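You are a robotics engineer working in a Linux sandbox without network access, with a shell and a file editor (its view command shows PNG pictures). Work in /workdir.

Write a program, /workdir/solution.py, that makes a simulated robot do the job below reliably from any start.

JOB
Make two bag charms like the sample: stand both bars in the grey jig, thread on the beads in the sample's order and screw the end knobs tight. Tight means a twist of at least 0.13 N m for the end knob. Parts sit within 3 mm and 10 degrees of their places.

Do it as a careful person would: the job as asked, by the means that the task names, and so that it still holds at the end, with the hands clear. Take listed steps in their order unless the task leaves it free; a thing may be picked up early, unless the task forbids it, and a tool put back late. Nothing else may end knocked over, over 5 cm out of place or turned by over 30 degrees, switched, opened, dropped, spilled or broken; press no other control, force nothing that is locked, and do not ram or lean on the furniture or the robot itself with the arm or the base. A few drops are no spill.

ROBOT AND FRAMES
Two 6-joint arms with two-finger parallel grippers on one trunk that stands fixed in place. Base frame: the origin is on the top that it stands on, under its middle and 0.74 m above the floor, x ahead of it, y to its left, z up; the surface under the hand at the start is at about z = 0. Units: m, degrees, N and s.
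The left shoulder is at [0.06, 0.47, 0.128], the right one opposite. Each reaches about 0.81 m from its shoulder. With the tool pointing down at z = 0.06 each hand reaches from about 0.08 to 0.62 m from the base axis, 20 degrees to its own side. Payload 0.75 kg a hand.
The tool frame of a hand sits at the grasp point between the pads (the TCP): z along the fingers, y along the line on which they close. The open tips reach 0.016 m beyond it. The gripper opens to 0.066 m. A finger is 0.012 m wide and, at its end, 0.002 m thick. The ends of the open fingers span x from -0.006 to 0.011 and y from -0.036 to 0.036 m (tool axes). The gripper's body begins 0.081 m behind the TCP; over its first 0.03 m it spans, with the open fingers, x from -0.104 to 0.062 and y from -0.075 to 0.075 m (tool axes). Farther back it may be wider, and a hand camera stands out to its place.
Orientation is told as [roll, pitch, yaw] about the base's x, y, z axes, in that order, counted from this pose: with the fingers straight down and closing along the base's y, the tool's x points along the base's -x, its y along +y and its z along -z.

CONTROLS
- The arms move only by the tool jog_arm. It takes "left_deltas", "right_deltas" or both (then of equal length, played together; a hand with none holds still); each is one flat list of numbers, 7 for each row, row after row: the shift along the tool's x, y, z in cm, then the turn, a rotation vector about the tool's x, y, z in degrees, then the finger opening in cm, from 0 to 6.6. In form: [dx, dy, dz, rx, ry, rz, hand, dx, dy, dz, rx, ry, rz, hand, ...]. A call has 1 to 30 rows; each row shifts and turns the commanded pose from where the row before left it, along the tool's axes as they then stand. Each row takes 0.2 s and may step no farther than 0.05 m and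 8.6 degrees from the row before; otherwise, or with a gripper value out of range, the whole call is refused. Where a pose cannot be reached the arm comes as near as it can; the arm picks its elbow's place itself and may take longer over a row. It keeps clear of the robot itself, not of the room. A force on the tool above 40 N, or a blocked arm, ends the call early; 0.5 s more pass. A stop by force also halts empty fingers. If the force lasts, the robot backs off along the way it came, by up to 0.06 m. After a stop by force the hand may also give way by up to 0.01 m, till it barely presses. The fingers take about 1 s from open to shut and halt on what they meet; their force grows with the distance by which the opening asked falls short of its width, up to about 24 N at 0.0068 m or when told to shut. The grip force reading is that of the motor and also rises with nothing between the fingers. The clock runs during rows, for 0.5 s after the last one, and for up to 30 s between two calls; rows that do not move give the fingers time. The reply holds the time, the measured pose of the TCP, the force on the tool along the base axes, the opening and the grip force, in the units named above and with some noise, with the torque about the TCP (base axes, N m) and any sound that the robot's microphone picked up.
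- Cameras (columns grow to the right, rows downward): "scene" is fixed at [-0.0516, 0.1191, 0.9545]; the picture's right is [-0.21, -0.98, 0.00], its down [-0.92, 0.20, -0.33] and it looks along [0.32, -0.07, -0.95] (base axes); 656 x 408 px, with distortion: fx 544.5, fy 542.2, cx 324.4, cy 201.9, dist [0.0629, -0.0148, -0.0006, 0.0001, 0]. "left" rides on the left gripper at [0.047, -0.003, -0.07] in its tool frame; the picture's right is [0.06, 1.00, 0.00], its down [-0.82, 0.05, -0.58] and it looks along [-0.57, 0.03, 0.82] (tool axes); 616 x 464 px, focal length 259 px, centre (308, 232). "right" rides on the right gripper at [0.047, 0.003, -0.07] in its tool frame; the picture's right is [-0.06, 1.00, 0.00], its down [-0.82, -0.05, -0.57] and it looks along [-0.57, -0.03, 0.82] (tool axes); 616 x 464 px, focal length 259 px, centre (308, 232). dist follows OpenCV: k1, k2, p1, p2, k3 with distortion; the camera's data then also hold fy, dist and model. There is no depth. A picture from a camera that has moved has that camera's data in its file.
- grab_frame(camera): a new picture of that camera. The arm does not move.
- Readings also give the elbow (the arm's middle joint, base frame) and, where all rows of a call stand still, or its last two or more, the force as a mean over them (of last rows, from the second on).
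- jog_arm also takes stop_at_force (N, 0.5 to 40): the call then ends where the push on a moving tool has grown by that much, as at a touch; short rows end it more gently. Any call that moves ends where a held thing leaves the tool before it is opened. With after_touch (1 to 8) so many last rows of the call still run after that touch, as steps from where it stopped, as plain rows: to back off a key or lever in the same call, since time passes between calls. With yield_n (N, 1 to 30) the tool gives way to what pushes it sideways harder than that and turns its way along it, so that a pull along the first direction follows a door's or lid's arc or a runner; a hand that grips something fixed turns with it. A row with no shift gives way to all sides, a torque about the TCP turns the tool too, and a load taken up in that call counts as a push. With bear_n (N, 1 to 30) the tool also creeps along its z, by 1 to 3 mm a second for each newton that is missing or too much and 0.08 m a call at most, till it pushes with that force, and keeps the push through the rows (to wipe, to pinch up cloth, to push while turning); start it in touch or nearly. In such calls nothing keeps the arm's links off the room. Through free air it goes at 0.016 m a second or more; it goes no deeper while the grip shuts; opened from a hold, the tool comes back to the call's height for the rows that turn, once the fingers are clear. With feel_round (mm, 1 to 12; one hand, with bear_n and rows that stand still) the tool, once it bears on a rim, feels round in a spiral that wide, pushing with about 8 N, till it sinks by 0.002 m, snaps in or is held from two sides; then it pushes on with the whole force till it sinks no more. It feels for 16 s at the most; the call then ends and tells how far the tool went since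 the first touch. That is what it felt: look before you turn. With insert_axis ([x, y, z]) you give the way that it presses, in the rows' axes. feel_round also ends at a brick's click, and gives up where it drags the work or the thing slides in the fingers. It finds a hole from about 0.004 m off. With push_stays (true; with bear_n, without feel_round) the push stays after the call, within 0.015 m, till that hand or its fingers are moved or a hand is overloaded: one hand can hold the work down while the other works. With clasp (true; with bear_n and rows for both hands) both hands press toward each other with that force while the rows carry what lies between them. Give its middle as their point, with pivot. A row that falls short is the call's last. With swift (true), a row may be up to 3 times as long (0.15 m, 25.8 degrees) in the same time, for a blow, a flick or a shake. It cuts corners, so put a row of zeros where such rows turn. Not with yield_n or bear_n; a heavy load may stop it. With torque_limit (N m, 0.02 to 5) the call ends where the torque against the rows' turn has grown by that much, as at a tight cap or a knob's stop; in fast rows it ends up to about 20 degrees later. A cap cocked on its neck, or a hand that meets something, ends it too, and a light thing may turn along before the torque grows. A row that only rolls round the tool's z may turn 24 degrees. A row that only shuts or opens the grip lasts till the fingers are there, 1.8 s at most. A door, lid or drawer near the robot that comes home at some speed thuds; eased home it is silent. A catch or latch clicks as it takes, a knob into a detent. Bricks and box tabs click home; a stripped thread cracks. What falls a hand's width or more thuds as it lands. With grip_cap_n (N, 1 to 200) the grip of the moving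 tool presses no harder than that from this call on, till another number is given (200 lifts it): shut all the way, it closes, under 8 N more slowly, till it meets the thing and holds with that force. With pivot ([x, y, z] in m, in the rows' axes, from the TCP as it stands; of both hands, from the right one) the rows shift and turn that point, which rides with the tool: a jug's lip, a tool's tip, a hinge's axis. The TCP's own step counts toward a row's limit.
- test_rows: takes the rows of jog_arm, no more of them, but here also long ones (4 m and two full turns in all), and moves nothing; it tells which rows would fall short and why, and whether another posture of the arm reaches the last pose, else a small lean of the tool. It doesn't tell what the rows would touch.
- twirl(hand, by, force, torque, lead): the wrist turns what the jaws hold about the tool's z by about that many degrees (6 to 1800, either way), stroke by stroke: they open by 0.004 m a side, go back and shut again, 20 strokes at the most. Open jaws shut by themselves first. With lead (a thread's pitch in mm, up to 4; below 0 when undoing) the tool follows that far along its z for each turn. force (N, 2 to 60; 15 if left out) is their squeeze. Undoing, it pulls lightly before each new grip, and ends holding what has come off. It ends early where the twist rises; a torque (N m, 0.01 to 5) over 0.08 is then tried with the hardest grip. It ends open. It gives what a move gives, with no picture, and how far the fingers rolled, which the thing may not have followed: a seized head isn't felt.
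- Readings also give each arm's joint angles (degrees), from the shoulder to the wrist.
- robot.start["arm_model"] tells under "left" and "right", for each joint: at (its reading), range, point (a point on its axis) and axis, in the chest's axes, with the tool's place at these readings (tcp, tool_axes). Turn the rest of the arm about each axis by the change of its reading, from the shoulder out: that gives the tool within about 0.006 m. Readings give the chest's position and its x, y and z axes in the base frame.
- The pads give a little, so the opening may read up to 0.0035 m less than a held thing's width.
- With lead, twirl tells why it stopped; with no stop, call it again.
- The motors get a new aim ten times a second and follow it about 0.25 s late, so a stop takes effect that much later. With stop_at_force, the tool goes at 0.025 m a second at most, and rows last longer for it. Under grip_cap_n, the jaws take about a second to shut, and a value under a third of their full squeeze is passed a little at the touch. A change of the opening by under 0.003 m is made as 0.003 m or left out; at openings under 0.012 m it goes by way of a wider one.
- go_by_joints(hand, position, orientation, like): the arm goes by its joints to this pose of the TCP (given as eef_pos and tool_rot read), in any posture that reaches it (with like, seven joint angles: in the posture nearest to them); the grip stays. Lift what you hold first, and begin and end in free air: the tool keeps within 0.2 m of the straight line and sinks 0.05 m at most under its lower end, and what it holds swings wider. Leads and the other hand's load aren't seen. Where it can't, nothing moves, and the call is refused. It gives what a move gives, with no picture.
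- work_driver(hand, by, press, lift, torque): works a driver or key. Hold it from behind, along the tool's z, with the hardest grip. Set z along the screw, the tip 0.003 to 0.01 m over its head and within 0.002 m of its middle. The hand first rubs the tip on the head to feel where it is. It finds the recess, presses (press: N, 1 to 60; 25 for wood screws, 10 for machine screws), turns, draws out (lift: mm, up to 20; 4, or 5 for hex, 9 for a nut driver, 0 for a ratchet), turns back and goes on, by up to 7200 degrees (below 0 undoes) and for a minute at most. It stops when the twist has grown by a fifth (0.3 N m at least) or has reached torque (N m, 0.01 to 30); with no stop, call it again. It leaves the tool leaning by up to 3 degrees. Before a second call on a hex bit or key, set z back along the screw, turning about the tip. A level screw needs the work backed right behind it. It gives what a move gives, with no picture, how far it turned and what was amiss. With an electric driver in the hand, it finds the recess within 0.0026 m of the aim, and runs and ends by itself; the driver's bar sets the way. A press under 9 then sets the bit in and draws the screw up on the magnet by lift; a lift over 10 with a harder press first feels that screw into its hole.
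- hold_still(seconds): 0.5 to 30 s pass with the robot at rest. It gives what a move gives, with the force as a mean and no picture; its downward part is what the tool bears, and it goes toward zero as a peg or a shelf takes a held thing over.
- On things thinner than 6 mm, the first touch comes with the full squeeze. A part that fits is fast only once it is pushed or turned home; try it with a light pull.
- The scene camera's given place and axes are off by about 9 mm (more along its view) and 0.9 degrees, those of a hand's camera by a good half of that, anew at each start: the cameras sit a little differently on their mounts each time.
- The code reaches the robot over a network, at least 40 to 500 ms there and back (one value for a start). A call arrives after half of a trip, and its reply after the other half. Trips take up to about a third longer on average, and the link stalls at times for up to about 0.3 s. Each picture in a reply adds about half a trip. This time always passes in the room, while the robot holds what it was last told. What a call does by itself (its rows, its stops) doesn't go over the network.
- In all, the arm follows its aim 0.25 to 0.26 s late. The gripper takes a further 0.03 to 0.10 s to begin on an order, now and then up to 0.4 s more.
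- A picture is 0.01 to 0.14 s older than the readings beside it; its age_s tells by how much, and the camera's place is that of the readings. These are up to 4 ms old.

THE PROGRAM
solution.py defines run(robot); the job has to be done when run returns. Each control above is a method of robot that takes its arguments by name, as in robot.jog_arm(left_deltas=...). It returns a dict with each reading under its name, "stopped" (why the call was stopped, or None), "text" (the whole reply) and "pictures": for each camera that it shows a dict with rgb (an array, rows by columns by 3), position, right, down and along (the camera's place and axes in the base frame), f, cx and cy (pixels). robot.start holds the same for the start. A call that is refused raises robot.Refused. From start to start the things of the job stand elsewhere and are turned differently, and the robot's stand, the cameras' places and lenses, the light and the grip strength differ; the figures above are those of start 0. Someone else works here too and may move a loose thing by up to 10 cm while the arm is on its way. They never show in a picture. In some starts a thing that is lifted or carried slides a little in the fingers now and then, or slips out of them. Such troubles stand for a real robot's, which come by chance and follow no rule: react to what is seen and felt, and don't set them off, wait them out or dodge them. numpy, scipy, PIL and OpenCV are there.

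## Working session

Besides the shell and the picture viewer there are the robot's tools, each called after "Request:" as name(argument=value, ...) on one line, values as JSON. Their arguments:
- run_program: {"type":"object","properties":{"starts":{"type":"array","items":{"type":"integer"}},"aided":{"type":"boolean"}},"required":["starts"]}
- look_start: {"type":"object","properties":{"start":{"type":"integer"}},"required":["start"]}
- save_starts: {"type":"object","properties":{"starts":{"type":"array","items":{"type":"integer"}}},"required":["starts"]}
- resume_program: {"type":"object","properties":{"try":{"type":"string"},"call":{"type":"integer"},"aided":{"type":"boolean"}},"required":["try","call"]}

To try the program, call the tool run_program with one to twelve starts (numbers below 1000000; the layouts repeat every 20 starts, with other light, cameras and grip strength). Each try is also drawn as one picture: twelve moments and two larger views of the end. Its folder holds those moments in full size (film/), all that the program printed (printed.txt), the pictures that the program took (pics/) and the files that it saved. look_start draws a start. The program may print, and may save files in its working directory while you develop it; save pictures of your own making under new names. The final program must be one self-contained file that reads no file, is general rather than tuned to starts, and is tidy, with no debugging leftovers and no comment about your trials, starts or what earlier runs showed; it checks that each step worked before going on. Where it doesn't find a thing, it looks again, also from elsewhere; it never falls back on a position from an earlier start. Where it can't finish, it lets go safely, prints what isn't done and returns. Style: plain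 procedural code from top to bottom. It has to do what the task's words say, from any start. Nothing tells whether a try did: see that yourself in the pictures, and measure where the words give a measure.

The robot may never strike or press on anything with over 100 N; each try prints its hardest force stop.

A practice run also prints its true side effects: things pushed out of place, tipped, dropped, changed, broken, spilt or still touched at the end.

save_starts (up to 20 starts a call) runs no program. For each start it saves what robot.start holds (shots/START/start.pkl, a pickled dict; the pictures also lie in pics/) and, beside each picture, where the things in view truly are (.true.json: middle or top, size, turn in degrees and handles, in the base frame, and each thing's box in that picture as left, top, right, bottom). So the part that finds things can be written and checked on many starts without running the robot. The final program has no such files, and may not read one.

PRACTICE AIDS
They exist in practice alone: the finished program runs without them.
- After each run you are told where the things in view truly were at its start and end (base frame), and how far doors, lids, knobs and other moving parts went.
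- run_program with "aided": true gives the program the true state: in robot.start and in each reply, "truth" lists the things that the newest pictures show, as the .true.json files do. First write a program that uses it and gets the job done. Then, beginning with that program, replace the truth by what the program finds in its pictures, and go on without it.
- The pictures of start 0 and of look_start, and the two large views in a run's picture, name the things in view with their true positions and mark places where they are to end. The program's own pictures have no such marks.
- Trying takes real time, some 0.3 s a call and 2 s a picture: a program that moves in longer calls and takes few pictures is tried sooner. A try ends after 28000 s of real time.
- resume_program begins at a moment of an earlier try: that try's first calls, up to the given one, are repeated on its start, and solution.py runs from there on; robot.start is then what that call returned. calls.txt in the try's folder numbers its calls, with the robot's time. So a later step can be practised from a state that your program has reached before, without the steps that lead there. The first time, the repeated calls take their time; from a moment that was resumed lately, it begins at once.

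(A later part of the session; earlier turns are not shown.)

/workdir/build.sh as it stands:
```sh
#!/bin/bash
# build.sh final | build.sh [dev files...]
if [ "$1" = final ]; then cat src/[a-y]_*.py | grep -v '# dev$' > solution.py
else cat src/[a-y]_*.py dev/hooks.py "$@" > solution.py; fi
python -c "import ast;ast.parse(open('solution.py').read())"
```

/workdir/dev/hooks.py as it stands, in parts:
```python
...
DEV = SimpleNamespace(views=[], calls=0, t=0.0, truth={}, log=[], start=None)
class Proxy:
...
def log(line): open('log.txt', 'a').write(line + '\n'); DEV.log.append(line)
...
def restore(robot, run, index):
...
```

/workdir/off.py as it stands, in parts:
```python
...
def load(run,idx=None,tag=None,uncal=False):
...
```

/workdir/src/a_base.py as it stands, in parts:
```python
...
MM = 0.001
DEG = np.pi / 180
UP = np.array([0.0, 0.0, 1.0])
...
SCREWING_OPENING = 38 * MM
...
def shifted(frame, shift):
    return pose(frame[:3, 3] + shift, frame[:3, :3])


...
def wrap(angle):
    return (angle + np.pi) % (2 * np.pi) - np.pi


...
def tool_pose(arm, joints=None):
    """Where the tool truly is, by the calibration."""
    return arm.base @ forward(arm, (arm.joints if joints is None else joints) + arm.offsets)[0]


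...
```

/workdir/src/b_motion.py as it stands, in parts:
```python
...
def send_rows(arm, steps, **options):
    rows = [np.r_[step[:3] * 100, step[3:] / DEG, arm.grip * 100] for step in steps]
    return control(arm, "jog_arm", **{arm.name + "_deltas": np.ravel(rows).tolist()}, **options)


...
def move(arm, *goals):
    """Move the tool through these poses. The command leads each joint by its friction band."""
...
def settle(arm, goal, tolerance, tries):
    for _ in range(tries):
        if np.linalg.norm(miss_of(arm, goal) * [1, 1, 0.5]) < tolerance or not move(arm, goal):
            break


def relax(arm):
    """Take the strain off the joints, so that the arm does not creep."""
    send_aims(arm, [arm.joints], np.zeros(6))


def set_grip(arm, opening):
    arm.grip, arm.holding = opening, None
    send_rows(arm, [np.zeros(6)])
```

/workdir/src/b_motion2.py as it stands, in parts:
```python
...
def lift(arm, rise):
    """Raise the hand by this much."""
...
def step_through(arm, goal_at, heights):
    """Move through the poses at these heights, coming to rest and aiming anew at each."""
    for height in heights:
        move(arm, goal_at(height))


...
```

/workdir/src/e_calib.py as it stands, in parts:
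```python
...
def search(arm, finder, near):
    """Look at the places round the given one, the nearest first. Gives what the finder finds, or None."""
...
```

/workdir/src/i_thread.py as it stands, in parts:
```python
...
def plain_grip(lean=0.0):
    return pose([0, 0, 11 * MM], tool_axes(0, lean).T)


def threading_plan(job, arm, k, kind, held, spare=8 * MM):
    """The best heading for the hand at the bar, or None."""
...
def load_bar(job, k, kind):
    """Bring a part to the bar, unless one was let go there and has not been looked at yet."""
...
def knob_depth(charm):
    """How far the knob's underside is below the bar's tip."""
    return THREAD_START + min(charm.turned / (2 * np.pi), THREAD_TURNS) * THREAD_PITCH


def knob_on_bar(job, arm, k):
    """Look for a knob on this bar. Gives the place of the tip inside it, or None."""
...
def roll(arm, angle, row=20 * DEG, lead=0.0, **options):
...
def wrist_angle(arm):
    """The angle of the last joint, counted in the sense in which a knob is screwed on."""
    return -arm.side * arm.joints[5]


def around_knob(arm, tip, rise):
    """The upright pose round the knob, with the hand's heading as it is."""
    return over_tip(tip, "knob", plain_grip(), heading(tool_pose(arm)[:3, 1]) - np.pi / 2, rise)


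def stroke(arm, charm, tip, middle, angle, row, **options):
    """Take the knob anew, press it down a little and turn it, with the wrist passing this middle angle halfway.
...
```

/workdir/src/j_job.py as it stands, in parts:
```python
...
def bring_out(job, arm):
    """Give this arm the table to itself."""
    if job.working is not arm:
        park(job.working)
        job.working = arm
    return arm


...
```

```bash
cd /workdir && for r in 040 041 042 043 044; do echo "=== $r"; awk '/^def run\(robot\)/{n++} n>=2' runs/${r}_start37/solution.py | cut -c1-220 | head -24; cut -c1-260 runs/${r}_start37/printed.txt | head -7; done 2>&1 | head -120
```

```text
=== 040
def run(robot):
    robot = Proxy(robot)
    p = robot.start['right_eef_pos']
    name, index = {37: ('039_start37', 111), 44: ('039_start44', 104), 39: ('039_start39', 120)}[RUN]
    job = restore(robot, name, index); arm = job.right; arm.grip = opening_for('knob'); arm.lead = np.zeros(6)
    k = int(np.argmin([np.linalg.norm(tip_of(job, j)[:2] - tool_pose(arm)[:2, 3]) for j in (0, 1)]))
    charm = job.charms[k]; charm.turned = 40.; tip = tip_of(job, k)
    print('start', knob_truth(arm))
    for deeper, row, limits in ((0, 6, (.10, .12, .13, .14, .15, .17)), (0, 12, (.13, .15, .17)), (2, 6, (.13, .15, .17, .19))):
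        out = []
        for limit in limits:
            stroke(arm, charm, tip - UP * deeper * MM, 48 * DEG, row * DEG, limit)
            l = [l for l in DEV.log if 'stroke' in l][-1].split()
            out.append('%.2f:%s%s Tz%s %s' % (limit, l[4], '*' if 'STOP' in l else '', l[8], l[-2]))
        print('deeper', deeper, 'row', row, ' | '.join(out))
    lift(arm, 0.04); out = []
    for limit in (.02, .03, .04, .06):
        roll(arm, -24 * DEG - arm.joints[5]); s = arm.joints[5]; r = roll(arm, 48 * DEG, 6 * DEG, THREAD_PITCH, torque_limit=limit)
        out.append('%.2f:%.0f%s Tz%.2f' % (limit, (arm.joints[5] - s) / DEG, '*' * bool(r['stopped']), r['right_torque'][2]))
    print('free', ' | '.join(out))
RUN = 37
start z104 y-163 t0
deeper 0 row 6 0.10:6* Tz-0.05 y-161 | 0.12:14* Tz-0.02 y-163 | 0.13:25* Tz0.0 y-163 | 0.14:47 Tz0.06 y-169 | 0.15:32* Tz0.01 y-170 | 0.17:47 Tz0.08 y-173
deeper 0 row 12 0.13:32* Tz-0.04 y-171 | 0.15:47 Tz0.12 y-175 | 0.17:47 Tz0.14 y-177
deeper 2 row 6 0.13:47 Tz0.13 y-179 | 0.15:43* Tz-0.03 y-178 | 0.17:47 Tz0.03 y163 | 0.19:47 Tz0.12 y161
free 0.02:48 Tz0.01 | 0.03:47 Tz0.04 | 0.04:47 Tz0.02 | 0.06:48 Tz-0.01
=== 041
def run(robot):
    robot = Proxy(robot)
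    name, index = {37: ('039_start37', 111), 44: ('039_start44', 104), 39: ('039_start39', 120)}[RUN]
    job = restore(robot, name, index); arm = job.right; arm.grip = opening_for('knob'); arm.lead = np.zeros(6)
    k = int(np.argmin([np.linalg.norm(tip_of(job, j)[:2] - tool_pose(arm)[:2, 3]) for j in (0, 1)]))
    charm = job.charms[k]; charm.turned = 40.; tip = tip_of(job, k)
    print('start', state(arm)); DEV.aided = False
    for n in range(30):
        stroke(arm, charm, tip, 48 * DEG, 6 * DEG, 0.3)
        l = [l for l in DEV.log if 'stroke' in l][-1].split()
        print(l[4], '*' * ('STOP' in l), 'Tz', l[8], 'w', l[10], state(arm))
    print([l for l in DEV.log if 'heard' in l])
RUN = 37
start kn z104 y-163 bl z89 y71 ba z57 y-178
47  Tz 0.15 w 14.0 kn z104 y-166 bl z89 y69 ba z57 y-178
47  Tz 0.14 w 13.7 kn z104 y-168 bl z89 y68 ba z57 y-177
47  Tz 0.09 w 13.7 kn z105 y-167 bl z90 y69 ba z58 y-175
47  Tz 0.06 w 14.0 kn z104 y-171 bl z89 y67 ba z57 y-177
47  Tz 0.13 w 14.0 kn z104 y-173 bl z89 y65 ba z57 y-177
46  Tz 0.19 w 14.0 kn z104 y-175 bl z89 y64 ba z57 y-177
=== 042
def run(robot):
    robot = Proxy(robot)
    if MODE == 'bare':
        job = restore(robot, '039_start37', 37); arm = job.right; k = 0
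        for a in (job.left, job.right): a.lead = np.zeros(6)
        screw_knob(job, k)
        for l in DEV.log:
            if 'stroke' in l or 'TIGHT' in l: print(l[l.index(']') + 1:])
    else:
        job = restore(robot, '039_start37', 111); arm = job.right; arm.grip = opening_for('knob'); arm.lead = np.zeros(6)
        k = int(np.argmin([np.linalg.norm(tip_of(job, j)[:2] - tool_pose(arm)[:2, 3]) for j in (0, 1)]))
    charm = job.charms[k]; charm.turned = 40.; tip = tip_of(job, k)
    lower(arm, lambda rise: around_knob(arm, tip, rise - knob_depth(charm)), (12 * MM, 0))
    for rise in (-2, 0, 4, 4, 4, -2, -2):
        lifted_turn(arm, charm, tip, rise * MM)
MODE = 'bare'
    stroke 219 of 220 Tz 0.04 w 13.7  z108 y-85 t1
    stroke 220 of 220 Tz 0.04 w 14.0  z107 y57 t1
    stroke 220 of 220 Tz 0.06 w 13.7  z107 y-161 t1
    stroke 220 of 220 Tz 0.05 w 14.0  z106 y-19 t1
    stroke 220 of 220 Tz 0.07 w 13.7  z106 y121 t1
    stroke 219 of 220 Tz 0.03 w 13.7  z105 y-99 t1
    stroke 219 of 220 Tz 0.05 w 13.7  z105 y42 t3
=== 043
def run(robot):
    robot = Proxy(robot)
    if MODE == 'bare':
        job = restore(robot, '039_start37', 37); arm = job.right; k = 0
        for a in (job.left, job.right): a.lead = np.zeros(6)
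        screw_knob(job, k)
        for l in DEV.log:
            if 'stroke' in l or 'TIGHT' in l: print(l[l.index(']') + 1:])
    else:
        job = restore(robot, '039_start37', 111); arm = job.right; arm.grip = opening_for('knob'); arm.lead = np.zeros(6)
        k = int(np.argmin([np.linalg.norm(tip_of(job, j)[:2] - tool_pose(arm)[:2, 3]) for j in (0, 1)]))
    charm = job.charms[k]; charm.turned = 40.; tip = tip_of(job, k)
    lower(arm, lambda rise: around_knob(arm, tip, rise - knob_depth(charm)), (12 * MM, 0))
    for rise in (-2, 0, 0, 4, 4, 4, 4, -2, -2, 0, 4, 4, -2):
        lifted_turn(arm, charm, tip, rise * MM)
MODE = 'beads'
rise -2 en z104 y-163 bl z89 y71 ch z57 y-177: y-166/0.15 y-166/0.15 y-168/0.21 y-168/0.13 y-169/0.17 y-169/0.08 y-170/0.17 y-171/0.12  en z104 y-170 bl z89 y67 ch z57 y-178
rise 0 en z104 y-169 bl z90 y68 ch z57 y-177: y-172/0.20 y-168/-0.03 y-168/0.03  en z104 y-168 bl z90 y69 ch z57 y-175
rise 0 en z104 y-168 bl z89 y69 ch z57 y-175: y-173/0.21 y-169/0.01 y-170/0.01  en z104 y-170 bl z90 y68 ch z58 y-175
rise 4 en z107 y-170 bl z93 y68 ch z60 y-175: y-175/0.19 y-175/0.13 y-176/0.13 y-176/0.09 y-177/0.10 y-178/0.17 y-178/0.14 y-179/0.17  en z104 y-173 bl z89 y67 ch z57 y-173
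rise 4 en z108 y-173 bl z94 y67 ch z61 y-174: y-179/0.11 y-179/0.05 y65/0.00  en z104 y-175 bl z89 y65 ch z57 y-175
rise 4 en z109 y-175 bl z94 y66 ch z62 y-175: y-180/0.11 y180/0.08 y179/0.13 y178/0.15 y178/0.12 y177/0.19 y177/0.12 y177/0.11  en z110 y-179 bl z95 y63 ch z63 y-175
rise 4 en z106 y-179 bl z92 y63 ch z59 y-175: y176/0.11 y176/0.08 y175/0.15 y174/0.14 y174/0.09 y173/0.17 y174/0.11 y173/0.15  en z104 y178 bl z89 y62 ch z57 y-175
=== 044
def run(robot):
    robot = Proxy(robot)
    if MODE == 'bare':
        job = restore(robot, '039_start37', 37); arm = job.right; k = 0
        for a in (job.left, job.right): a.lead = np.zeros(6)
        screw_knob(job, k)
        for l in DEV.log:
            if 'stroke' in l or 'TIGHT' in l: print(l[l.index(']') + 1:])
    else:
        job = restore(robot, '039_start37', 111); arm = job.right; arm.grip = opening_for('knob'); arm.lead = np.zeros(6)
        k = int(np.argmin([np.linalg.norm(tip_of(job, j)[:2] - tool_pose(arm)[:2, 3]) for j in (0, 1)]))
    charm = job.charms[k]; charm.turned = 40.; tip = tip_of(job, k)
    for rise in (-1,)*14:
        lifted_turn(arm, charm, tip, rise * MM)
MODE = 'beads'
rise -1 en z104 y91 bl z89 y46 ch z57 y-175: y87/0.17 y87/0.14 y87/0.15 y87/0.20 y87/0.15 y86/0.19 y87/0.13 y87/0.14  en z104 y89 bl z89 y44 ch z57 y-178
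rise -1 en z104 y90 bl z89 y45 ch z57 y-176: y87/0.15 y87/0.17 y89/0.17 y92/0.00  en z104 y91 bl z89 y46 ch z57 y-175
rise -1 en z104 y91 bl z89 y46 ch z57 y-175: y87/0.14 y87/0.16 y91/0.05 y92/0.01  en z104 y91 bl z89 y46 ch z57 y-175
rise -1 en z104 y91 bl z89 y46 ch z57 y-175: y87/0.10 y87/0.12 y87/0.16 y86/0.24 y84/0.07 y65/0.06 y45/0.08 y25/0.08  en z104 y25 bl z89 y38 ch z57 y-177
rise -1 en z104 y26 bl z89 y38 ch z57 y-177: y24/0.13 y23/0.16 y24/0.13 y23/0.15 y23/0.17 y23/0.10 y23/0.19 y24/0.13  en z104 y25 bl z89 y37 ch z57 y-178
rise -1 en z104 y26 bl z89 y38 ch z57 y-177: y24/0.10 y23/0.15 y24/0.14 y23/0.18 y23/0.19 y23/0.15 y23/0.17 y23/0.14  en z104 y25 bl z89 y37 ch z57 y-178
rise -1 en z104 y26 bl z89 y38 ch z57 y-177: y24/0.10 y23/0.17 y24/0.15 y23/0.19 y23/0.20 y23/0.14 y23/0.23 y23/0.14  en z104 y25 bl z89 y37 ch z57 y-178
```

```bash
cd /workdir && awk '{print $1,$(NF-10),$(NF-6),$(NF-3),$NF}' runs/041_start37/printed.txt | tr '\n' ';' | cut -c1-1500; echo; echo; cut -c1-200 runs/042_start37/printed.txt | tail -n +8; echo; cut -c1-200 runs/043_start37/printed.txt | tail -n +8; echo;  cut -c1-200 runs/044_start37/printed.txt | tail -n +8; for r in 040 041 042 043 044 045 046 047 048 052 053; do echo $r $(grep -c . runs/${r}_start37/calls.txt) $(grep -i -m1 -E "resum|from here|repeat" runs/${r}_start37/calls.txt) $(grep -E "^RUN, VIEW" runs/${r}_start37/solution.py); done
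```

```text
start start kn z104 y-163 bl z89 y71 ba z57 y-178 y-163 y71 y-178;47 w y-166 y69 y-178;47 w y-168 y68 y-177;47 w y-167 y69 y-175;47 w y-171 y67 y-177;47 w y-173 y65 y-177;46 w y-175 y64 y-177;47 w y-177 y63 y-177;47 w y-178 y63 y-177;46 w y-180 y62 y-177;46 w y178 y61 y-177;47 w y177 y60 y-177;46 w y175 y59 y-178;47 w y173 y58 y-177;47 w y172 y57 y-177;47 w y171 y57 y-178;47 w y170 y56 y-178;47 w y170 y56 y-177;47 w y168 y55 y-178;47 w y168 y55 y-177;47 w y166 y54 y-178;47 w y166 y54 y-178;47 w y167 y56 y-175;47 w y164 y53 y-178;47 w y163 y53 y-178;47 w y162 y52 y-178;47 w y162 y52 y-178;48 w y164 y54 y-175;47 w y160 y51 y-178;47 w y160 y51 y-178;47 w y159 y50 y-178;


    stroke 220 of 220 Tz 0.04 w 13.7  z105 y-178 t1
    stroke 220 of 220 Tz 0.03 w 14.0  z104 y-40 t1
    stroke 208 of 220 Tz -0.03 w 13.7 STOP z104 y146 t1
    stroke 29 of 30 Tz 0.14 w 14.0  z104 y141 t0
    stroke 29 of 30 Tz 0.11 w 13.7  z104 y140 t1
    stroke 29 of 30 Tz 0.14 w 14.0  z104 y141 t0
 TIGHTENED? turned 2271 [0.14, 0.11, 0.14]
rise -2 en z104 y144 ch z57 y-176: y141/0.16 y137/0.18 y143/-0.01 y142/0.01  en z104 y142 ch z57 y-175
rise 0 en z104 y142 ch z57 y-175: y137/0.21 y137/0.19 y137/0.18 y137/0.19 y137/0.16 y137/0.14 y138/0.13 y137/0.15  en z104 y140 ch z57 y-177
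rise 4 en z109 y140 ch z62 y-177: y137/0.10 y137/0.17 y139/0.06 y142/0.00  en z104 y141 ch z57 y-175
rise 4 en z106 y141 ch z59 y-175: y137/0.14 y137/0.19 y137/0.15 y136/0.18 y137/0.16 y136/0.20 y137/0.08 y137/0.15  en z104 y140 ch z57 y-176
rise 4 en z107 y141 ch z60 y-176: y137/0.18 y137/0.15 y141/0.02  en z106 y141 ch z60 y-175
rise -2 en z104 y141 ch z57 y-175: y137/0.20 y136/0.17 y137/0.18 y137/0.19 y137/0.19 y136/0.16 y137/0.12 y136/0.15  en z104 y138 ch z57 y-178
rise -2 en z104 y140 ch z57 y-176: y138/0.12 y141/0.02  en z104 y141 ch z57 y-175

rise -2 en z104 y177 bl z89 y62 ch z57 y-175: y173/0.15 y172/0.18 y176/0.06 y176/0.01  ch z58 y-175
rise -2 en z104 y176 bl z89 y61 ch z57 y-175: y172/0.12 y171/0.20 y171/0.16 y170/0.20 y170/0.12 y170/0.12 y169/0.11 y169/0.14  en z104 y171 bl z89 y57 ch z57 y-177
rise 0 en z104 y171 bl z90 y57 ch z57 y-177: y168/0.18 y168/0.18 y173/0.00 y172/-0.01  en z104 y172 bl z89 y59 ch z57 y-175
rise 4 en z107 y172 bl z93 y59 ch z60 y-175: y167/0.15 y167/0.19 y167/0.10 y167/0.15 y167/0.07 y167/0.07 y170/-0.03  en z105 y170 bl z91 y58 ch z59 y-175
rise 4 en z108 y171 bl z93 y58 ch z61 y-175: y166/0.14 y165/0.20 y166/0.15 y170/0.00  en z104 y170 bl z89 y58 ch z57 y-175
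rise -2 en z104 y169 bl z89 y57 ch z57 y-175: y165/0.15 y165/0.22 y165/0.17 y156/0.08 y136/0.02 y116/0.02 y96/0.08 y91/0.03  en z104 y91 bl z89 y46 ch z57 y-175

rise -1 en z104 y26 bl z89 y38 ch z57 y-177: y24/0.14 y23/0.15 y25/0.09 y27/0.02 y27/-0.02  en z104 y28 bl z89 y40 ch z57 y-175
rise -1 en z104 y28 bl z89 y40 ch z57 y-175: y24/0.12 y23/0.14 y23/0.16 y23/0.15 y23/0.19 y23/0.10 y23/0.22 y24/0.13  en z104 y25 bl z89 y37 ch z57 y-177
rise -1 en z104 y27 bl z89 y39 ch z57 y-176: y24/0.12 y24/0.15 y24/0.08 y28/0.00 y27/-0.02  en z104 y28 bl z89 y40 ch z57 y-175
rise -1 en z104 y28 bl z89 y40 ch z57 y-175: y24/0.12 y23/0.14 y23/0.12 y23/0.13 y23/0.23 y23/0.11 y23/0.20 y22/0.06  en z104 y24 bl z89 y38 ch z57 y-176
rise -1 en z104 y24 bl z89 y38 ch z57 y-176: y21/0.15 y21/0.15 y21/0.14 y21/0.13 y20/0.18 y21/0.18 y20/0.20 y21/0.12  en z105 y25 bl z91 y39 ch z58 y-175
rise -1 en z104 y25 bl z89 y39 ch z57 y-175: y21/0.14 y21/0.20 y21/0.15 y21/0.16 y20/0.24 y21/0.14 y20/0.16 y21/0.11  en z104 y23 bl z89 y36 ch z57 y-178
rise -1 en z104 y23 bl z89 y37 ch z57 y-178: y21/0.09 y21/0.19 y21/0.14 y21/0.13 y20/0.19 y21/0.13 y20/0.19 y21/0.17  en z104 y23 bl z89 y36 ch z57 y-178
040 774
041 896
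042 378
043 923
044 1240
045 793 RUN, VIEW = '042_start37', 6
046 435 RUN, VIEW, PRE, STOPS = '042_start37', 5, 100, True
047 409 RUN, VIEW = '042_start37', 5
048 703 RUN, VIEW = '042_start37', 5
052 513 RUN, VIEW = '042_start37', 5
053 626 RUN, VIEW = '042_start37', 5awk: cmd. line:1: (FILENAME=runs/041_start37/printed.txt FNR=32) fatal: attempt to access field -9
```

```bash
cd /workdir && grep -E "stroke|TIGHT" runs/039_start37/log.txt | awk '{ if ($4=="stroke") printf "%s/%s ", $5, $9; else print $0 }'; grep -h heard runs/04[0-4]_start37/log.txt | head; cat > strokes.py <<'E'
import sys,glob,re
for pat in sys.argv[1:]:
  for d in sorted(glob.glob('runs/%s*'%pat)):
    out=[];cur=0;seq=[];lng=0
    for l in open(d+'/log.txt'):
        m=re.search(r'stroke (\S+) of (\d+) Tz (\S+)',l)
        if m:
            a,of,t=float(m[1]),int(m[2]),float(m[3])
            if of>100: lng+=a; last='%.0f%s/%.0f'%(lng,'*' if 'STOP' in l else '',t*100); seq.append(('L',last,t,'STOP' in l))
            else: seq.append(('q','%.0f'%(t*100),t,False))
        if 'TIGHTENED' in l and 'not' not in l:
            s=[x[1] for i,x in enumerate(seq) if x[0]=='q' or i+1<len(seq) and seq[i+1][0]=='q' or i+2<len(seq) and seq[i+2][0]=='q']
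            out.append(' '.join(s)); seq=[]; lng=0
    print(d[5:],' || '.join(out))
E
python strokes.py 055 056 057
```

```text
220/0.08 220/0.04 220/0.04 220/0.03 220/0.03 220/-0.01 219/0.03 219/0.04 219/0.05 199/-0.01 29/0.12 29/0.17 29/0.16 [518 585s v104] TIGHTENED? turned 2263 [0.12, 0.17, 0.16]
220/0.04 220/-0.01 220/0.03 219/0.05 220/0.05 220/0.02 220/0.05 220/0.06 219/0.03 213/-0.01 29/0.14 29/0.11 30/0.09 29/0.11 29/0.11 29/0.13 [660 782s v111] TIGHTENED? turned 2364 [0.14, 0.11, 0.09, 0.11, 0.11, 0.13]
055_start45 1976/5 2182*/-1 11 10 21 9 8 10 10 16 || 1974/0 2178*/0 19 12 15 10 12 8 5 12 14 17
055_start47 1975/3 2194/13 17 5 22 18 19 || 1977/2 2176*/3 14 17 14 14 19
055_start51 1977/3 2192*/-2 6 12 8 16 9 5 17
055_start53 1976/2 2193*/0 9 8 10 13 18 || 1976/1 2195/16 12 9 12 0 10 7 11 13
055_start54 1977/1 2186*/3 12 21 15 13 17 || 1976/4 2176*/-3 11 21 11 15 18
055_start56 1976/1 2195/12 3 12 12 11 15 || 878/0 1098/11 -3 3 2 1976/-1 2111*/1 18 1 16 9 14
055_start57 1975/2 2173*/-5 19 15 19 17 15 || 1976/3 2180*/0 15 19 15 18 14
055_start58 1977/7 2196/19 0 9 7 2266*/0 8 15 12 8 16
055_start59 1977/6 2196/13 14 9 15 11 11 9 15 || 1976/1 2177*/-2 12 8 2 13 13 16
055_start60 1976/7 2194*/5 12 13 16 12 14 || 1977/4 2188*/-3 10 8 10 12 18
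055_start61 1977/3 2188*/-6 14 13 13 18 15 || 1976/2 2195/14 17 13 23 11 18
055_start62 
056_start47 1977/4 2196/17 20 16 21 13 17 || 1976/1 2187*/4 15 7 17 16 19
056_start51 1976/3 2195/15 4 12 12 13 10 12 14 || 1977/3 2196/15 11 5 13 6 17
056_start58 1976/4 2196/17 5 9 7 2249*/0 9 8 15 9 13 || 1976/1 2195/14 10 1 11 10 15 11 13
056_start62 1976/2 2192*/4 16 13 11 14 15 || 1975/7 2187*/-1 14 14 11 18 14
056_start63 1976/2 2175*/-3 16 9 13 16 11 12 6 18 || 1977/5 2196/17 9 6 13 13 9 11 11 12 14
056_start64 
056_start65 1976/-1 2188*/0 12 0 18 0 10 14 || 1976/3 2195/13 0 0 19 7 13 12 13
056_start66 1976/9 2195/20 16 8 17 15 22 || 1977/2 2195/14 9 17 12 22 20
056_start67 1976/0 2194/12 14 11 15 11 13 || 220/0 440/10 2 1 1 1977/2 2137*/2 15 13 16 13 9 14
056_start68 220/0 439/11 0 4 3 1976/4 2136*/0 21 9 15 13 17 || 1976/4 2190*/-6 14 15 12 6 14
056_start69 1976/-1 2179*/2 18 12 17 9 7 16 || 2196/9 2205*/-2 7 17 18 14 8 13
056_start70 220/6 439/10 7 5 1 1976/9 2160*/2 18 23 23 6 15 || 220/1 439/11 -5 6 0 1976/8 2148*/-7 17 14 9 21 13
057_start64 1975/8 2181*/-6 11 13 17 20 12 19 || 1976/1 2187*/-5 22 13 25 15 19
057_start71 1977/-1 2191*/1 16 13 6 14 11 21 || 1977/1 2187*/0 8 16 11 10 13
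057_start72 1976/4 2181*/-9 16 13 21 12 16 || 1976/0 2183*/3 16 12 15 10 18
057_start73 1977/2 2168*/2 10 11 12 6 15 || 1975/2 2189*/-3 8 16 17 12 6 16
057_start74 1976/5 2179*/-3 16 14 14 4 13 || 1975/1 2194/15 13 17 14 18 18
057_start75 1975/-1 2174*/4 15 5 11 12 16 || 1976/3 2187*/-1 3 11 13 11 18
057_start76 1975/5 2176*/-7 9 17 18 21 14 || 1976/8 2183*/0 23 2 -2 10 17 12 15
057_start77 1976/6 2195/15 19 16 21 17 13 || 1976/7 2194/14 15 17 12 22 14
057_start78 1975/0 2194/13 16 17 13 21 9 14 || 1975/4 2194/19 13 19 15 21 16
057_start79 1975/3 2195/13 11 12 14 5 17 || 1977/3 2196/17 7 15 14 10 5 10 11 15
057_start80 1974/5 2193/12 8 15 17 10 12 6 9 20 || 1976/6 2195/17 4 7 0 2239*/2 14 10 12 9 15
057_start81 1976/4 2194/17 12 12 15 15 8 15 || 2196/8 2290*/0 14 13 16 12 9 7 8 2328*/-2 11 10 20 16 18
```

```bash
cd /workdir && grep -nE "KNOB on|THREADED|AIM|CHECK|STOOD|bar" runs/056_start51/log.txt | cut -c1-90 | sed -n '1,8p;30,40p'; python - <<'E'
import pickle
R=[]
with open('runs/056_start51/views.pk','rb') as f:
    try:
        while 1: r=pickle.load(f); R.append((r['call'],r['tag'],r['arm']['name']))
    except EOFError: pass
for i,r in enumerate(R):
    if 30<=i<=42 or i>=98: print(i,*r)
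E
```

```text
9:[65 114s v29] bar grasp miss out/side/up [-0.84 -0.51 -0.6 ] rot [0.  0.1 0.1] Fz 4.9 w 
10:[67 116s v29] bar shut miss out/side/up [-1.12 -0.72 -1.38] rot [ 0.2 -0.1  0.1] Fz -0.
14:[82 129s v31] bar in miss out/side/up [ 0.38  0.06 -0.75] rot [ 0.1 -0.1 -0.3] Fz 9.9 w
19:[97 142s v34] bar grasp miss out/side/up [ 1.15  0.18 -0.39] rot [ 0.  -0.3  0.2] Fz -1
20:[99 144s v34] bar shut miss out/side/up [ 1.65  0.44 -0.36] rot [-0.1 -0.4 -0.1] Fz 0.3
24:[114 157s v36] bar in miss out/side/up [-0.28  0.02 -0.89] rot [ 0.  -0.   0.1] Fz 7.4 
40:[133 182s v42]   AIM [0.00023, -0.0033, 0.03607] yaw -65
53:[149 194s v43] THREADED teal 1.00
375:[583 630s v111]   AIM [0.00161, -0.00332, 0.03405] yaw -45
385:[597 648s v112] KNOB on bar 0.65 c1.00 s0.84 [-0.47  0.81  0.  ]
418:[699 794s v113] KNOB on bar 0.62 c1.00 s0.82 [-0.07  0.45 -0.  ]
30 72 make_charms/persist/move_bar/stand_bar right
31 75 make_charms/persist/move_bar/stand_bar right
32 87 make_charms/persist/move_bar/stand_bar right
33 89 make_charms/persist/move_bar/take_bar right
34 91 make_charms/persist/move_bar/take_bar right
35 104 make_charms/persist/move_bar/stand_bar right
36 107 make_charms/persist/move_bar/stand_bar right
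37 119 make_charms/persist/move_bar/stand_bar right
38 123 thread_bead/load_bar/fetch/pick_up left
39 125 thread_bead/load_bar/fetch/pick_up left
40 128 thread_bead/load_bar/fetch/pick_up left
41 131 load_bar/fetch/pick_up/close_on left
42 133 thread_bead/load_bar/set_on_bar/look_at_bar left
98 392 thread_bead/load_bar/set_on_bar/look_at_bar left
99 408 make_charms/persist/thread_bead/look_at_bar left
100 411 screw_knob/load_bar/fetch/pick_up right
101 413 screw_knob/load_bar/fetch/pick_up right
102 416 screw_knob/load_bar/fetch/pick_up right
103 419 load_bar/fetch/pick_up/close_on right
104 422 screw_knob/load_bar/set_on_bar/look_at_bar right
105 435 persist/screw_knob/knob_on_bar/look_at_bar right
106 568 persist/screw_knob/knob_on_bar/look_at_bar right
107 570 screw_knob/load_bar/fetch/pick_up right
108 572 screw_knob/load_bar/fetch/pick_up right
109 575 screw_knob/load_bar/fetch/pick_up right
110 578 load_bar/fetch/pick_up/close_on right
111 583 screw_knob/load_bar/set_on_bar/look_at_bar right
112 597 persist/screw_knob/knob_on_bar/look_at_bar left
113 699 persist/screw_knob/knob_on_bar/look_at_bar left
```

```bash
cd /workdir && cat > dev/e25.py <<'E'
def profile(job, k, first=2090):
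    upright = threading_plan(job, job.right, k, "knob", plain_grip())
    arm = bring_out(job, job.left if upright is None else job.right); charm = job.charms[k]; T = arm.name + '_torque'
    tip = knob_on_bar(job, arm, k); DEV.aided = False
    step_through(arm, lambda rise: around_knob(arm, tip, rise - knob_depth(charm)), (12 * MM, 0))
    S = SimpleNamespace(last=None, total=0.0, N={})
    def track(expect=0):
        L = arm.robot.r.grab_frame(camera=arm.name).get('truth') or []
        S.N = n = {t['name'][:2]: t for t in L if np.linalg.norm((t['centre'] - tip)[:2]) < 0.02}
        if 'en' not in n or 'ch' not in n: S.total += expect; S.last = None if S.last is None else S.last - expect; return '?'
        r = n['en']['yaw'] - n['ch']['yaw']
        if S.last is not None: S.total += expect + wrap((S.last - r - expect) * DEG) / DEG
        S.last = r; return round(S.total)
    track(); out = []
    while S.total < first - 10:
        a = min(220, first - S.total); stroke(arm, charm, tip, 0, a * DEG, 15 * DEG); out.append(track(a))
    print(arm.name, 'k', k, out)
    out = []
    for n, (size, count) in enumerate([(4, 5)] * 6 + [(7, 5)] * 8):
        roll(arm, wrap(n * 144 * DEG) / 2 - 15 * DEG - wrist_angle(arm)); settle(arm, around_knob(arm, tip, -10 * MM), 1.0 * MM, 8); set_grip(arm, 0)
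        move(arm, shifted(tool_pose(arm), -UP * 2 * MM)); tq = []; j0 = wrist_angle(arm)
        for m in range(count): tq.append(roll(arm, size * DEG, size * DEG)[T][2])
        for m in range(3): tq.append(send_rows(arm, [np.zeros(6)])[T][2])
        relax(arm); set_grip(arm, SCREWING_OPENING)
        out.append('%s:%.0f,%.0f b%s' % (track(10), 1000 * np.mean(tq[2:5]), 1000 * np.mean(tq[5:]), S.N.get('bl', {}).get('yaw', '')))
    print(*out); lift(arm, 35 * MM)
def run(robot):
    robot = Proxy(robot)
    job = restore(robot, RUN, VIEW)
    for a in (job.left, job.right): a.lead = np.zeros(6)
    for k in (0, 1):
        load_bar(job, k, 'knob'); profile(job, k)
E
cat > dev/p.py <<'E'
RUN, VIEW = '056_start51', 37
E
./build.sh dev/e25.py dev/p.py && echo ok
```

```text
ok
```

Request:
resume_program(try="056_start51", call=119, aided=true)

```text
start 51: the program ran to its end; ended at 833 s after 687 calls; force stops 0; side effects: none; picture: runs/064_start51/film.png
truly, at the start (base frame, m): beading jig middle [0.233, 0.047, 0.012], turned -34.0 degrees; charm bar middle [0.215, -0.09, 0.055], turned -74.0 degrees; teal bead middle [0.331, 0.303, 0.011], turned 80.0 degrees; white bead middle [0.316, 0.218, 0.009], turned 80.0 degrees; pink bead middle [0.241, 0.319, 0.012], turned 80.0 degrees; yellow bead middle [0.226, 0.235, 0.009], turned 80.0 degrees; blue bead middle [0.233, 0.277, 0.011], turned 80.0 degrees; charm bar middle [0.228, -0.138, 0.055], turned -74.0 degrees; teal bead middle [0.294, 0.354, 0.011], turned 80.0 degrees; white bead middle [0.279, 0.269, 0.009], turned 80.0 degrees; pink bead middle [0.271, 0.227, 0.012], turned 80.0 degrees; blue bead middle [0.324, 0.261, 0.011], turned 80.0 degrees; end knob middle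 [0.362, 0.05, 0.008], turned 63.0 degrees; end knob middle [0.299, -0.194, 0.008], turned 66.0 degrees; rack side middle [0.312, -0.425, 0.085], turned -90.0 degrees; rack side middle [0.312, -0.355, 0.085], turned -90.0 degrees
truly, at the end (base frame, m): beading jig middle [0.233, 0.047, 0.012], turned -34.0 degrees; charm bar middle [0.262, 0.028, 0.057], turned -36.0 degrees; teal bead middle [0.331, 0.303, 0.011], turned 80.0 degrees; white bead middle [0.316, 0.218, 0.009], turned 80.0 degrees; pink bead middle [0.241, 0.319, 0.012], turned 80.0 degrees; yellow bead middle [0.226, 0.235, 0.009], turned 80.0 degrees; blue bead middle [0.233, 0.277, 0.011], turned 80.0 degrees; charm bar middle [0.204, 0.066, 0.057], turned -37.0 degrees; teal bead middle [0.294, 0.354, 0.011], turned 80.0 degrees; white bead middle [0.279, 0.269, 0.009], turned 80.0 degrees; pink bead middle [0.271, 0.227, 0.012], turned 80.0 degrees; yellow bead middle [0.248, 0.362, 0.009], turned 80.0 degrees; blue bead middle [0.324, 0.261, 0.011], turned 80.0 degrees; end knob middle [0.262, 0.028, 0.104], turned 38.0 degrees; end knob middle [0.204, 0.066, 0.104], turned -52.0 degrees; rack side middle [0.312, -0.425, 0.085], turned -90.0 degrees
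right k 0 [217, 435, 653, 871, 1091, 1311, 1530, 1748, 1968, 2089]
2108:13,30 b 2127:57,50 b 2144:93,120 b 2150:130,140 b 2155:160,183 b 2154:133,167 b 2160:140,107 b 2161:130,167 b 2160:107,117 b 2161:137,113 b 2161:123,110 b 2161:137,123 b 2160:167,187 b 2161:110,157 b
left k 1 [218, 438, 656, 876, 1095, 1314, 1534, 1754, 1974, 2089]
2108:20,3 b 2127:30,37 b 2145:70,87 b 2146:120,140 b 2150:143,180 b 2150:127,117 b 2150:103,73 b 2151:133,110 b 2150:110,107 b 2151:113,117 b 2150:150,157 b 2150:107,117 b 2152:173,153 b 2151:110,160 b
```

```bash
cd /workdir && echo "RUN, VIEW = '056_start51', 99" > dev/p.py && python - <<'E'
s=open('dev/e25.py').read()
s=s.replace("    for k in (0, 1):\n        load_bar","    for c in job.charms: c.last_grip = None\n    job.charms[1].beads = list(job.charms[0].beads)\n    for k in (0, 1):\n        load_bar")
s=s.replace("[(7, 5)] * 8","[(7, 5)] * 12")
open('dev/e25.py','w').write(s)
E
./build.sh dev/e25.py dev/p.py && echo ok
```

```text
ok
```

Request:
resume_program(try="056_start51", call=408, aided=true)

```text
start 51: the program ran to its end; ended at 1196 s after 816 calls; force stops 0; side effects: none; picture: runs/065_start51/film.png
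truly, at the start (base frame, m): beading jig middle [0.233, 0.047, 0.012], turned -34.0 degrees; charm bar middle [0.215, -0.09, 0.055], turned -74.0 degrees; teal bead middle [0.331, 0.303, 0.011], turned 80.0 degrees; white bead middle [0.316, 0.218, 0.009], turned 80.0 degrees; pink bead middle [0.241, 0.319, 0.012], turned 80.0 degrees; yellow bead middle [0.226, 0.235, 0.009], turned 80.0 degrees; blue bead middle [0.233, 0.277, 0.011], turned 80.0 degrees; charm bar middle [0.228, -0.138, 0.055], turned -74.0 degrees; teal bead middle [0.294, 0.354, 0.011], turned 80.0 degrees; white bead middle [0.279, 0.269, 0.009], turned 80.0 degrees; pink bead middle [0.271, 0.227, 0.012], turned 80.0 degrees; blue bead middle [0.324, 0.261, 0.011], turned 80.0 degrees; end knob middle [0.362, 0.05, 0.008], turned 63.0 degrees; end knob middle [0.299, -0.194, 0.008], turned 66.0 degrees; rack side middle [0.312, -0.425, 0.085], turned -90.0 degrees; rack side middle [0.312, -0.355, 0.085], turned -90.0 degrees
truly, at the end (base frame, m): beading jig middle [0.233, 0.047, 0.012], turned -34.0 degrees; charm bar middle [0.262, 0.028, 0.057], turned -34.0 degrees; teal bead middle [0.263, 0.028, 0.04], turned 80.0 degrees; white bead middle [0.263, 0.028, 0.052], turned 74.0 degrees; pink bead middle [0.203, 0.067, 0.065], turned 86.0 degrees; yellow bead middle [0.262, 0.028, 0.078], turned 62.0 degrees; blue bead middle [0.204, 0.067, 0.089], turned 18.0 degrees; charm bar middle [0.204, 0.067, 0.057], turned -37.0 degrees; teal bead middle [0.204, 0.067, 0.04], turned 104.0 degrees; white bead middle [0.204, 0.067, 0.052], turned 59.0 degrees; pink bead middle [0.262, 0.028, 0.065], turned 69.0 degrees; yellow bead middle [0.203, 0.067, 0.078], turned 9.0 degrees; blue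 bead middle [0.262, 0.028, 0.089], turned 28.0 degrees; end knob middle [0.262, 0.028, 0.104], turned -33.0 degrees; end knob middle [0.204, 0.067, 0.104], turned -113.0 degrees; rack side middle [0.312, -0.425, 0.085], turned -90.0 degrees
right k 0 [219, 441, 660, 879, 1098, 1316, 1534, 1754, 1973, 2088]
2107:33,13 b48.0 2125:57,20 b45.0 2144:73,40 b43.0 2158:107,67 b41.0 2170:133,100 b40.0 2177:193,120 b38.0 2199:80,140 b34.0 2201:147,137 b35.0 2202:120,113 b33.0 2203:120,63 b33.0 2205:140,107 b31.0 2206:123,113 b31.0 2208:140,150 b31.0 2232:27,37 b27.0 2233:110,130 b29.0 2233:153,120 b26.0 2234:140,143 b26.0 2234:137,140 b28.0
left k 1 [218, 438, 658, 876, 1096, 1315, 1535, 1754, 1974, 2090]
2108:7,13 b47.0 2128:-7,0 b45.0 2146:37,57 b42.0 2163:97,67 b40.0 2174:130,53 b37.0 2181:120,97 b34.0 2185:123,80 b32.0 2188:63,37 b30.0 2191:103,93 b29.0 2194:113,67 b27.0 2198:123,90 b26.0 2199:80,17 b26.0 2202:107,93 b23.0 2204:113,47 b24.0 2207:130,113 b21.0 2208:107,97 b19.0 2210:153,103 b19.0 2211:97,67 b18.0
```

```bash
cd /workdir && grep -nE "THREADED" runs/056_start51/log.txt | cut -c1-60 | tail -3; python - <<'E'
import pickle
with open('runs/065_start51/views.pk','rb') as f:
    try:
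        while 1: r=pickle.load(f)
    except EOFError: pass
for t in r['truth']:
    if 'knob' in t['name'] or 'charm' in t['name']: print(t)
E
sed -n '/^Start/,$p' /dev/null; ls start0 start0/pics; python - <<'E'
import json
d=json.load(open('/workdir/shots/0/pics/000_scene.true.json')) if __import__('os').path.exists('/workdir/shots/0/pics/000_scene.true.json') else None
if d:
    for t in (d if isinstance(d,list) else d.get('things',d)):
        if 'knob' in str(t) or 'sample' in str(t): print(t)
E
```

```text
246:[352 362s v87] THREADED pink 1.00
272:[379 385s v93] THREADED yellow 1.00
299:[408 409s v99] THREADED blue 1.00
{'name': 'charm bar', 'centre': [0.262, 0.028, 0.057], 'size': [0.014, 0.014, 0.098], 'yaw': -34.0, 'tilt': 0, 'foot_top_z': [0.008, 0.106]}
{'name': 'charm bar', 'centre': [0.204, 0.067, 0.057], 'size': [0.014, 0.014, 0.098], 'yaw': -34.0, 'tilt': 0, 'foot_top_z': [0.008, 0.106]}
{'name': 'end knob', 'centre': [0.262, 0.028, 0.104], 'size': [0.015, 0.015, 0.016], 'yaw': -33.0, 'tilt': 0, 'foot_top_z': [0.096, 0.112]}
{'name': 'end knob', 'centre': [0.204, 0.067, 0.108], 'size': [0.015, 0.015, 0.016], 'yaw': -59.0, 'tilt': 0, 'foot_top_z': [0.1, 0.116]}
start0:
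pics

start0/pics:
000_left.json
000_left.png
000_right.json
000_right.png
000_scene.json
000_scene.png
{'name': 'end knob', 'centre': [0.334, -0.214, 0.008], 'size': [0.015, 0.015, 0.016], 'yaw': 105.0, 'tilt': 0, 'foot_top_z': [0.0, 0.016], 'box': [460, 125, 469, 135]}
{'name': 'end knob', 'centre': [0.401, -0.242, 0.008], 'size': [0.015, 0.015, 0.016], 'yaw': 149.0, 'tilt': 0, 'foot_top_z': [0.0, 0.016], 'box': [464, 91, 473, 101]}
```

```bash
cd /workdir && python - <<'E'
s=open('dev/e25.py').read()
s=s.replace("def profile(job, k, first=2090):","def profile(job, k, higher=0, press=2, first=2090):")
s=s.replace("around_knob(arm, tip, -10 * MM), 1.0 * MM, 8); set_grip(arm, 0)\n        move(arm, shifted(tool_pose(arm), -UP * 2 * MM)); tq","around_knob(arm, tip, (higher - 10) * MM), 1.0 * MM, 8); set_grip(arm, 0)\n        if press: move(arm, shifted(tool_pose(arm), -UP * press * MM))\n        tq")
s=s.replace("stroke(arm, charm, tip, 0, a * DEG, 15 * DEG); out.append(track(a))","stroke(arm, charm, tip, 0, a * DEG, 15 * DEG); out.append('%s b%s' % (track(a), S.N.get('bl', {}).get('yaw', '')))")
s=s.replace("print(arm.name, 'k', k, out)","print(arm.name, 'k', k, *out)")
s=s.replace("    job.charms[1].beads = list(job.charms[0].beads)\n","")
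s=s.replace("profile(job, k)\n","profile(job, k, *ARGS[k])\n")
open('dev/e25.py','w').write(s)
E
echo "RUN, VIEW, ARGS = '056_start51', 93, [(2.5, 0), (0, 2)]" > dev/p.py; ./build.sh dev/e25.py dev/p.py && echo ok
```

```text
ok
```

Request:
resume_program(try="056_start51", call=379, aided=true)

```text
start 51: the program ran to its end; ended at 1147 s after 779 calls; force stops 0; side effects: none; picture: runs/066_start51/film.png
truly, at the start (base frame, m): beading jig middle [0.233, 0.047, 0.012], turned -34.0 degrees; charm bar middle [0.215, -0.09, 0.055], turned -74.0 degrees; teal bead middle [0.331, 0.303, 0.011], turned 80.0 degrees; white bead middle [0.316, 0.218, 0.009], turned 80.0 degrees; pink bead middle [0.241, 0.319, 0.012], turned 80.0 degrees; yellow bead middle [0.226, 0.235, 0.009], turned 80.0 degrees; blue bead middle [0.233, 0.277, 0.011], turned 80.0 degrees; charm bar middle [0.228, -0.138, 0.055], turned -74.0 degrees; teal bead middle [0.294, 0.354, 0.011], turned 80.0 degrees; white bead middle [0.279, 0.269, 0.009], turned 80.0 degrees; pink bead middle [0.271, 0.227, 0.012], turned 80.0 degrees; blue bead middle [0.324, 0.261, 0.011], turned 80.0 degrees; end knob middle [0.362, 0.05, 0.008], turned 63.0 degrees; end knob middle [0.299, -0.194, 0.008], turned 66.0 degrees; rack side middle [0.312, -0.425, 0.085], turned -90.0 degrees; rack side middle [0.312, -0.355, 0.085], turned -90.0 degrees
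truly, at the end (base frame, m): beading jig middle [0.233, 0.047, 0.012], turned -34.0 degrees; charm bar middle [0.262, 0.028, 0.057], turned -35.0 degrees; teal bead middle [0.263, 0.028, 0.04], turned 80.0 degrees; white bead middle [0.263, 0.028, 0.052], turned 74.0 degrees; pink bead middle [0.204, 0.066, 0.065], turned 108.0 degrees; yellow bead middle [0.262, 0.028, 0.078], turned 62.0 degrees; blue bead middle [0.233, 0.277, 0.011], turned 80.0 degrees; charm bar middle [0.204, 0.067, 0.057], turned -36.0 degrees; teal bead middle [0.204, 0.066, 0.04], turned 114.0 degrees; white bead middle [0.204, 0.067, 0.052], turned 74.0 degrees; pink bead middle [0.262, 0.028, 0.065], turned 68.0 degrees; yellow bead middle [0.204, 0.066, 0.078], turned 35.0 degrees; blue bead middle [0.262, 0.028, 0.089], turned 26.0 degrees; end knob middle [0.262, 0.028, 0.104], turned -5.0 degrees; end knob middle [0.204, 0.067, 0.104], turned -66.0 degrees; rack side middle [0.312, -0.425, 0.085], turned -90.0 degrees
right k 0 219 b50.0 439 b50.0 656 b50.0 875 b50.0 1094 b50.0 1313 b52.0 1531 b51.0 1750 b50.0 1971 b51.0 2088 b50.0
2106:27,27 b49.0 2126:33,53 b47.0 2144:87,60 b46.0 2157:90,43 b43.0 2170:153,100 b42.0 2178:153,103 b39.0 2182:140,100 b36.0 2183:83,33 b38.0 2187:133,120 b34.0 2189:120,97 b35.0 2192:140,123 b33.0 2194:100,63 b30.0 2195:157,70 b31.0 2197:163,130 b29.0 2199:137,117 b28.0 2201:157,133 b29.0 2203:137,130 b26.0 2205:140,123 b26.0
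left k 1 218 b 438 b 657 b 879 b 1098 b 1317 b 1535 b 1755 b 1974 b 2089 b
2107:27,17 b 2127:40,0 b 2143:77,90 b 2150:197,187 b 2150:143,120 b 2150:120,107 b 2150:153,67 b 2151:93,67 b 2150:37,27 b 2151:93,147 b 2151:40,17 b 2151:140,113 b 2150:117,110 b 2151:147,170 b 2151:130,157 b 2151:83,90 b 2151:140,90 b 2151:133,127 b
```

```bash
cd /workdir && cat > dev/e26.py <<'E'
def at_knob(job, k):
    upright = threading_plan(job, job.right, k, "knob", plain_grip())
    arm = bring_out(job, job.left if upright is None else job.right); charm = job.charms[k]; charm.turned = 40.
    tip = knob_on_bar(job, arm, k); DEV.aided = False
    step_through(arm, lambda rise: around_knob(arm, tip, rise - knob_depth(charm)), (12 * MM, 0))
    return arm, tip
def near(arm, tip):
    L = arm.robot.r.grab_frame(camera=arm.name).get('truth') or []
    return {t['name'][:2]: t for t in L if np.linalg.norm((t['centre'] - tip)[:2]) < 0.02}
def vernier(arm, tip, count=60):
    settle(arm, around_knob(arm, tip, -9 * MM), 1.0 * MM, 8); set_grip(arm, 0)
    top = tool_pose(arm); move(arm, shifted(top, UP * 1.5 * MM)); rows = []
    for n in range(count):
        send_rows(arm, [np.array([0, 0, -0.1 * MM, 0, 0, 0])]); N = near(arm, tip)
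        rows.append([tool_pose(arm)[2, 3] / MM] + [N[q]['centre'][2] / MM if q in N else np.nan for q in ('ch', 'en', 'bl', 'ye', 'pi', 'wh', 'te')])
    rows = np.array(rows); arm.lead = np.zeros(6)
    ch = rows[:, 1]; keep = (ch > np.nanmin(ch)) & (ch < np.nanmax(ch))
    print('rise %.1f bar %.0f-%.0f kept %d' % (np.ptp(rows[:, 0]), np.nanmin(ch), np.nanmax(ch), keep.sum()), 'en bl ye pi wh te - bar:', np.nanmean(rows[keep, 2:] - rows[keep, 1:2], axis=0).round(2))
    move(arm, top); move(arm, shifted(top, -UP * MM)); relax(arm); set_grip(arm, SCREWING_OPENING)
def last_view(run):
    n = 0
    with open('/workdir/runs/' + run + '/views.pk', 'rb') as f:
        try:
            while 1: pickle.load(f); n += 1
        except EOFError: return n - 1
def run(robot):
    robot = Proxy(robot)
    job = restore(robot, '056_start51', 112)
    for a in (job.left, job.right): a.lead = np.zeros(6); a.holding = None
    for k in (1, 0):
        arm, tip = at_knob(job, k); print('k', k, end=' '); vernier(arm, tip); lift(arm, 35 * MM)
E
./build.sh dev/e26.py && echo ok; tail -1 runs/065_start51/calls.txt runs/066_start51/calls.txt
```

```text
oktail: option used in invalid context -- 1
```

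```bash
cd /workdir && for r in 065 066; do tail -n 1 runs/${r}_start51/calls.txt; done
```

```text
1224 1196.3 s jog_arm
1158 1147.0 s jog_arm
```

Request:
resume_program(try="066_start51", call=1158, aided=true)

```text
start 51: the program ran to its end; ended at 1286 s after 270 calls; force stops 0; side effects: none; picture: runs/067_start51/film.png
truly, at the start (base frame, m): beading jig middle [0.233, 0.047, 0.012], turned -34.0 degrees; charm bar middle [0.215, -0.09, 0.055], turned -74.0 degrees; teal bead middle [0.331, 0.303, 0.011], turned 80.0 degrees; white bead middle [0.316, 0.218, 0.009], turned 80.0 degrees; pink bead middle [0.241, 0.319, 0.012], turned 80.0 degrees; yellow bead middle [0.226, 0.235, 0.009], turned 80.0 degrees; blue bead middle [0.233, 0.277, 0.011], turned 80.0 degrees; charm bar middle [0.228, -0.138, 0.055], turned -74.0 degrees; teal bead middle [0.294, 0.354, 0.011], turned 80.0 degrees; white bead middle [0.279, 0.269, 0.009], turned 80.0 degrees; pink bead middle [0.271, 0.227, 0.012], turned 80.0 degrees; blue bead middle [0.324, 0.261, 0.011], turned 80.0 degrees; end knob middle [0.362, 0.05, 0.008], turned 63.0 degrees; end knob middle [0.299, -0.194, 0.008], turned 66.0 degrees; rack side middle [0.312, -0.425, 0.085], turned -90.0 degrees; rack side middle [0.312, -0.355, 0.085], turned -90.0 degrees
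truly, at the end (base frame, m): beading jig middle [0.233, 0.047, 0.012], turned -34.0 degrees; charm bar middle [0.262, 0.027, 0.057], turned -36.0 degrees; teal bead middle [0.263, 0.027, 0.04], turned 80.0 degrees; white bead middle [0.263, 0.027, 0.052], turned 74.0 degrees; pink bead middle [0.204, 0.066, 0.065], turned 111.0 degrees; yellow bead middle [0.263, 0.028, 0.078], turned 62.0 degrees; charm bar middle [0.204, 0.067, 0.057], turned -34.0 degrees; teal bead middle [0.204, 0.066, 0.04], turned 117.0 degrees; white bead middle [0.204, 0.067, 0.052], turned 77.0 degrees; pink bead middle [0.263, 0.028, 0.065], turned 68.0 degrees; yellow bead middle [0.204, 0.066, 0.078], turned 37.0 degrees; blue bead middle [0.263, 0.028, 0.089], turned 26.0 degrees; end knob middle [0.262, 0.027, 0.104], turned -5.0 degrees; end knob middle [0.204, 0.067, 0.104], turned -64.0 degrees; bar holder middle [0.222, -0.116, 0.011], turned -74.0 degrees; sample charm middle [0.469, 0.098, 0.075], turned -111.0 degrees
k 1 solution.py:1902: RuntimeWarning: Mean of empty slice
  print('rise %.1f bar %.0f-%.0f kept %d' % (np.ptp(rows[:, 0]), np.nanmin(ch), np.nanmax(ch), keep.sum()), 'en bl ye pi wh te - bar:', np.nanmean(rows[keep, 2:] - rows[keep, 1:2], axis=0).round(2))
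rise 9.1 bar 59-68 kept 51 en bl ye pi wh te - bar: [ 46.94    nan  21.24   8.24  -4.76 -16.76]
k 0 rise 5.1 bar 57-62 kept 42 en bl ye pi wh te - bar: [ 46.93  32.24  21.1    8.1   -4.88 -16.88]
```

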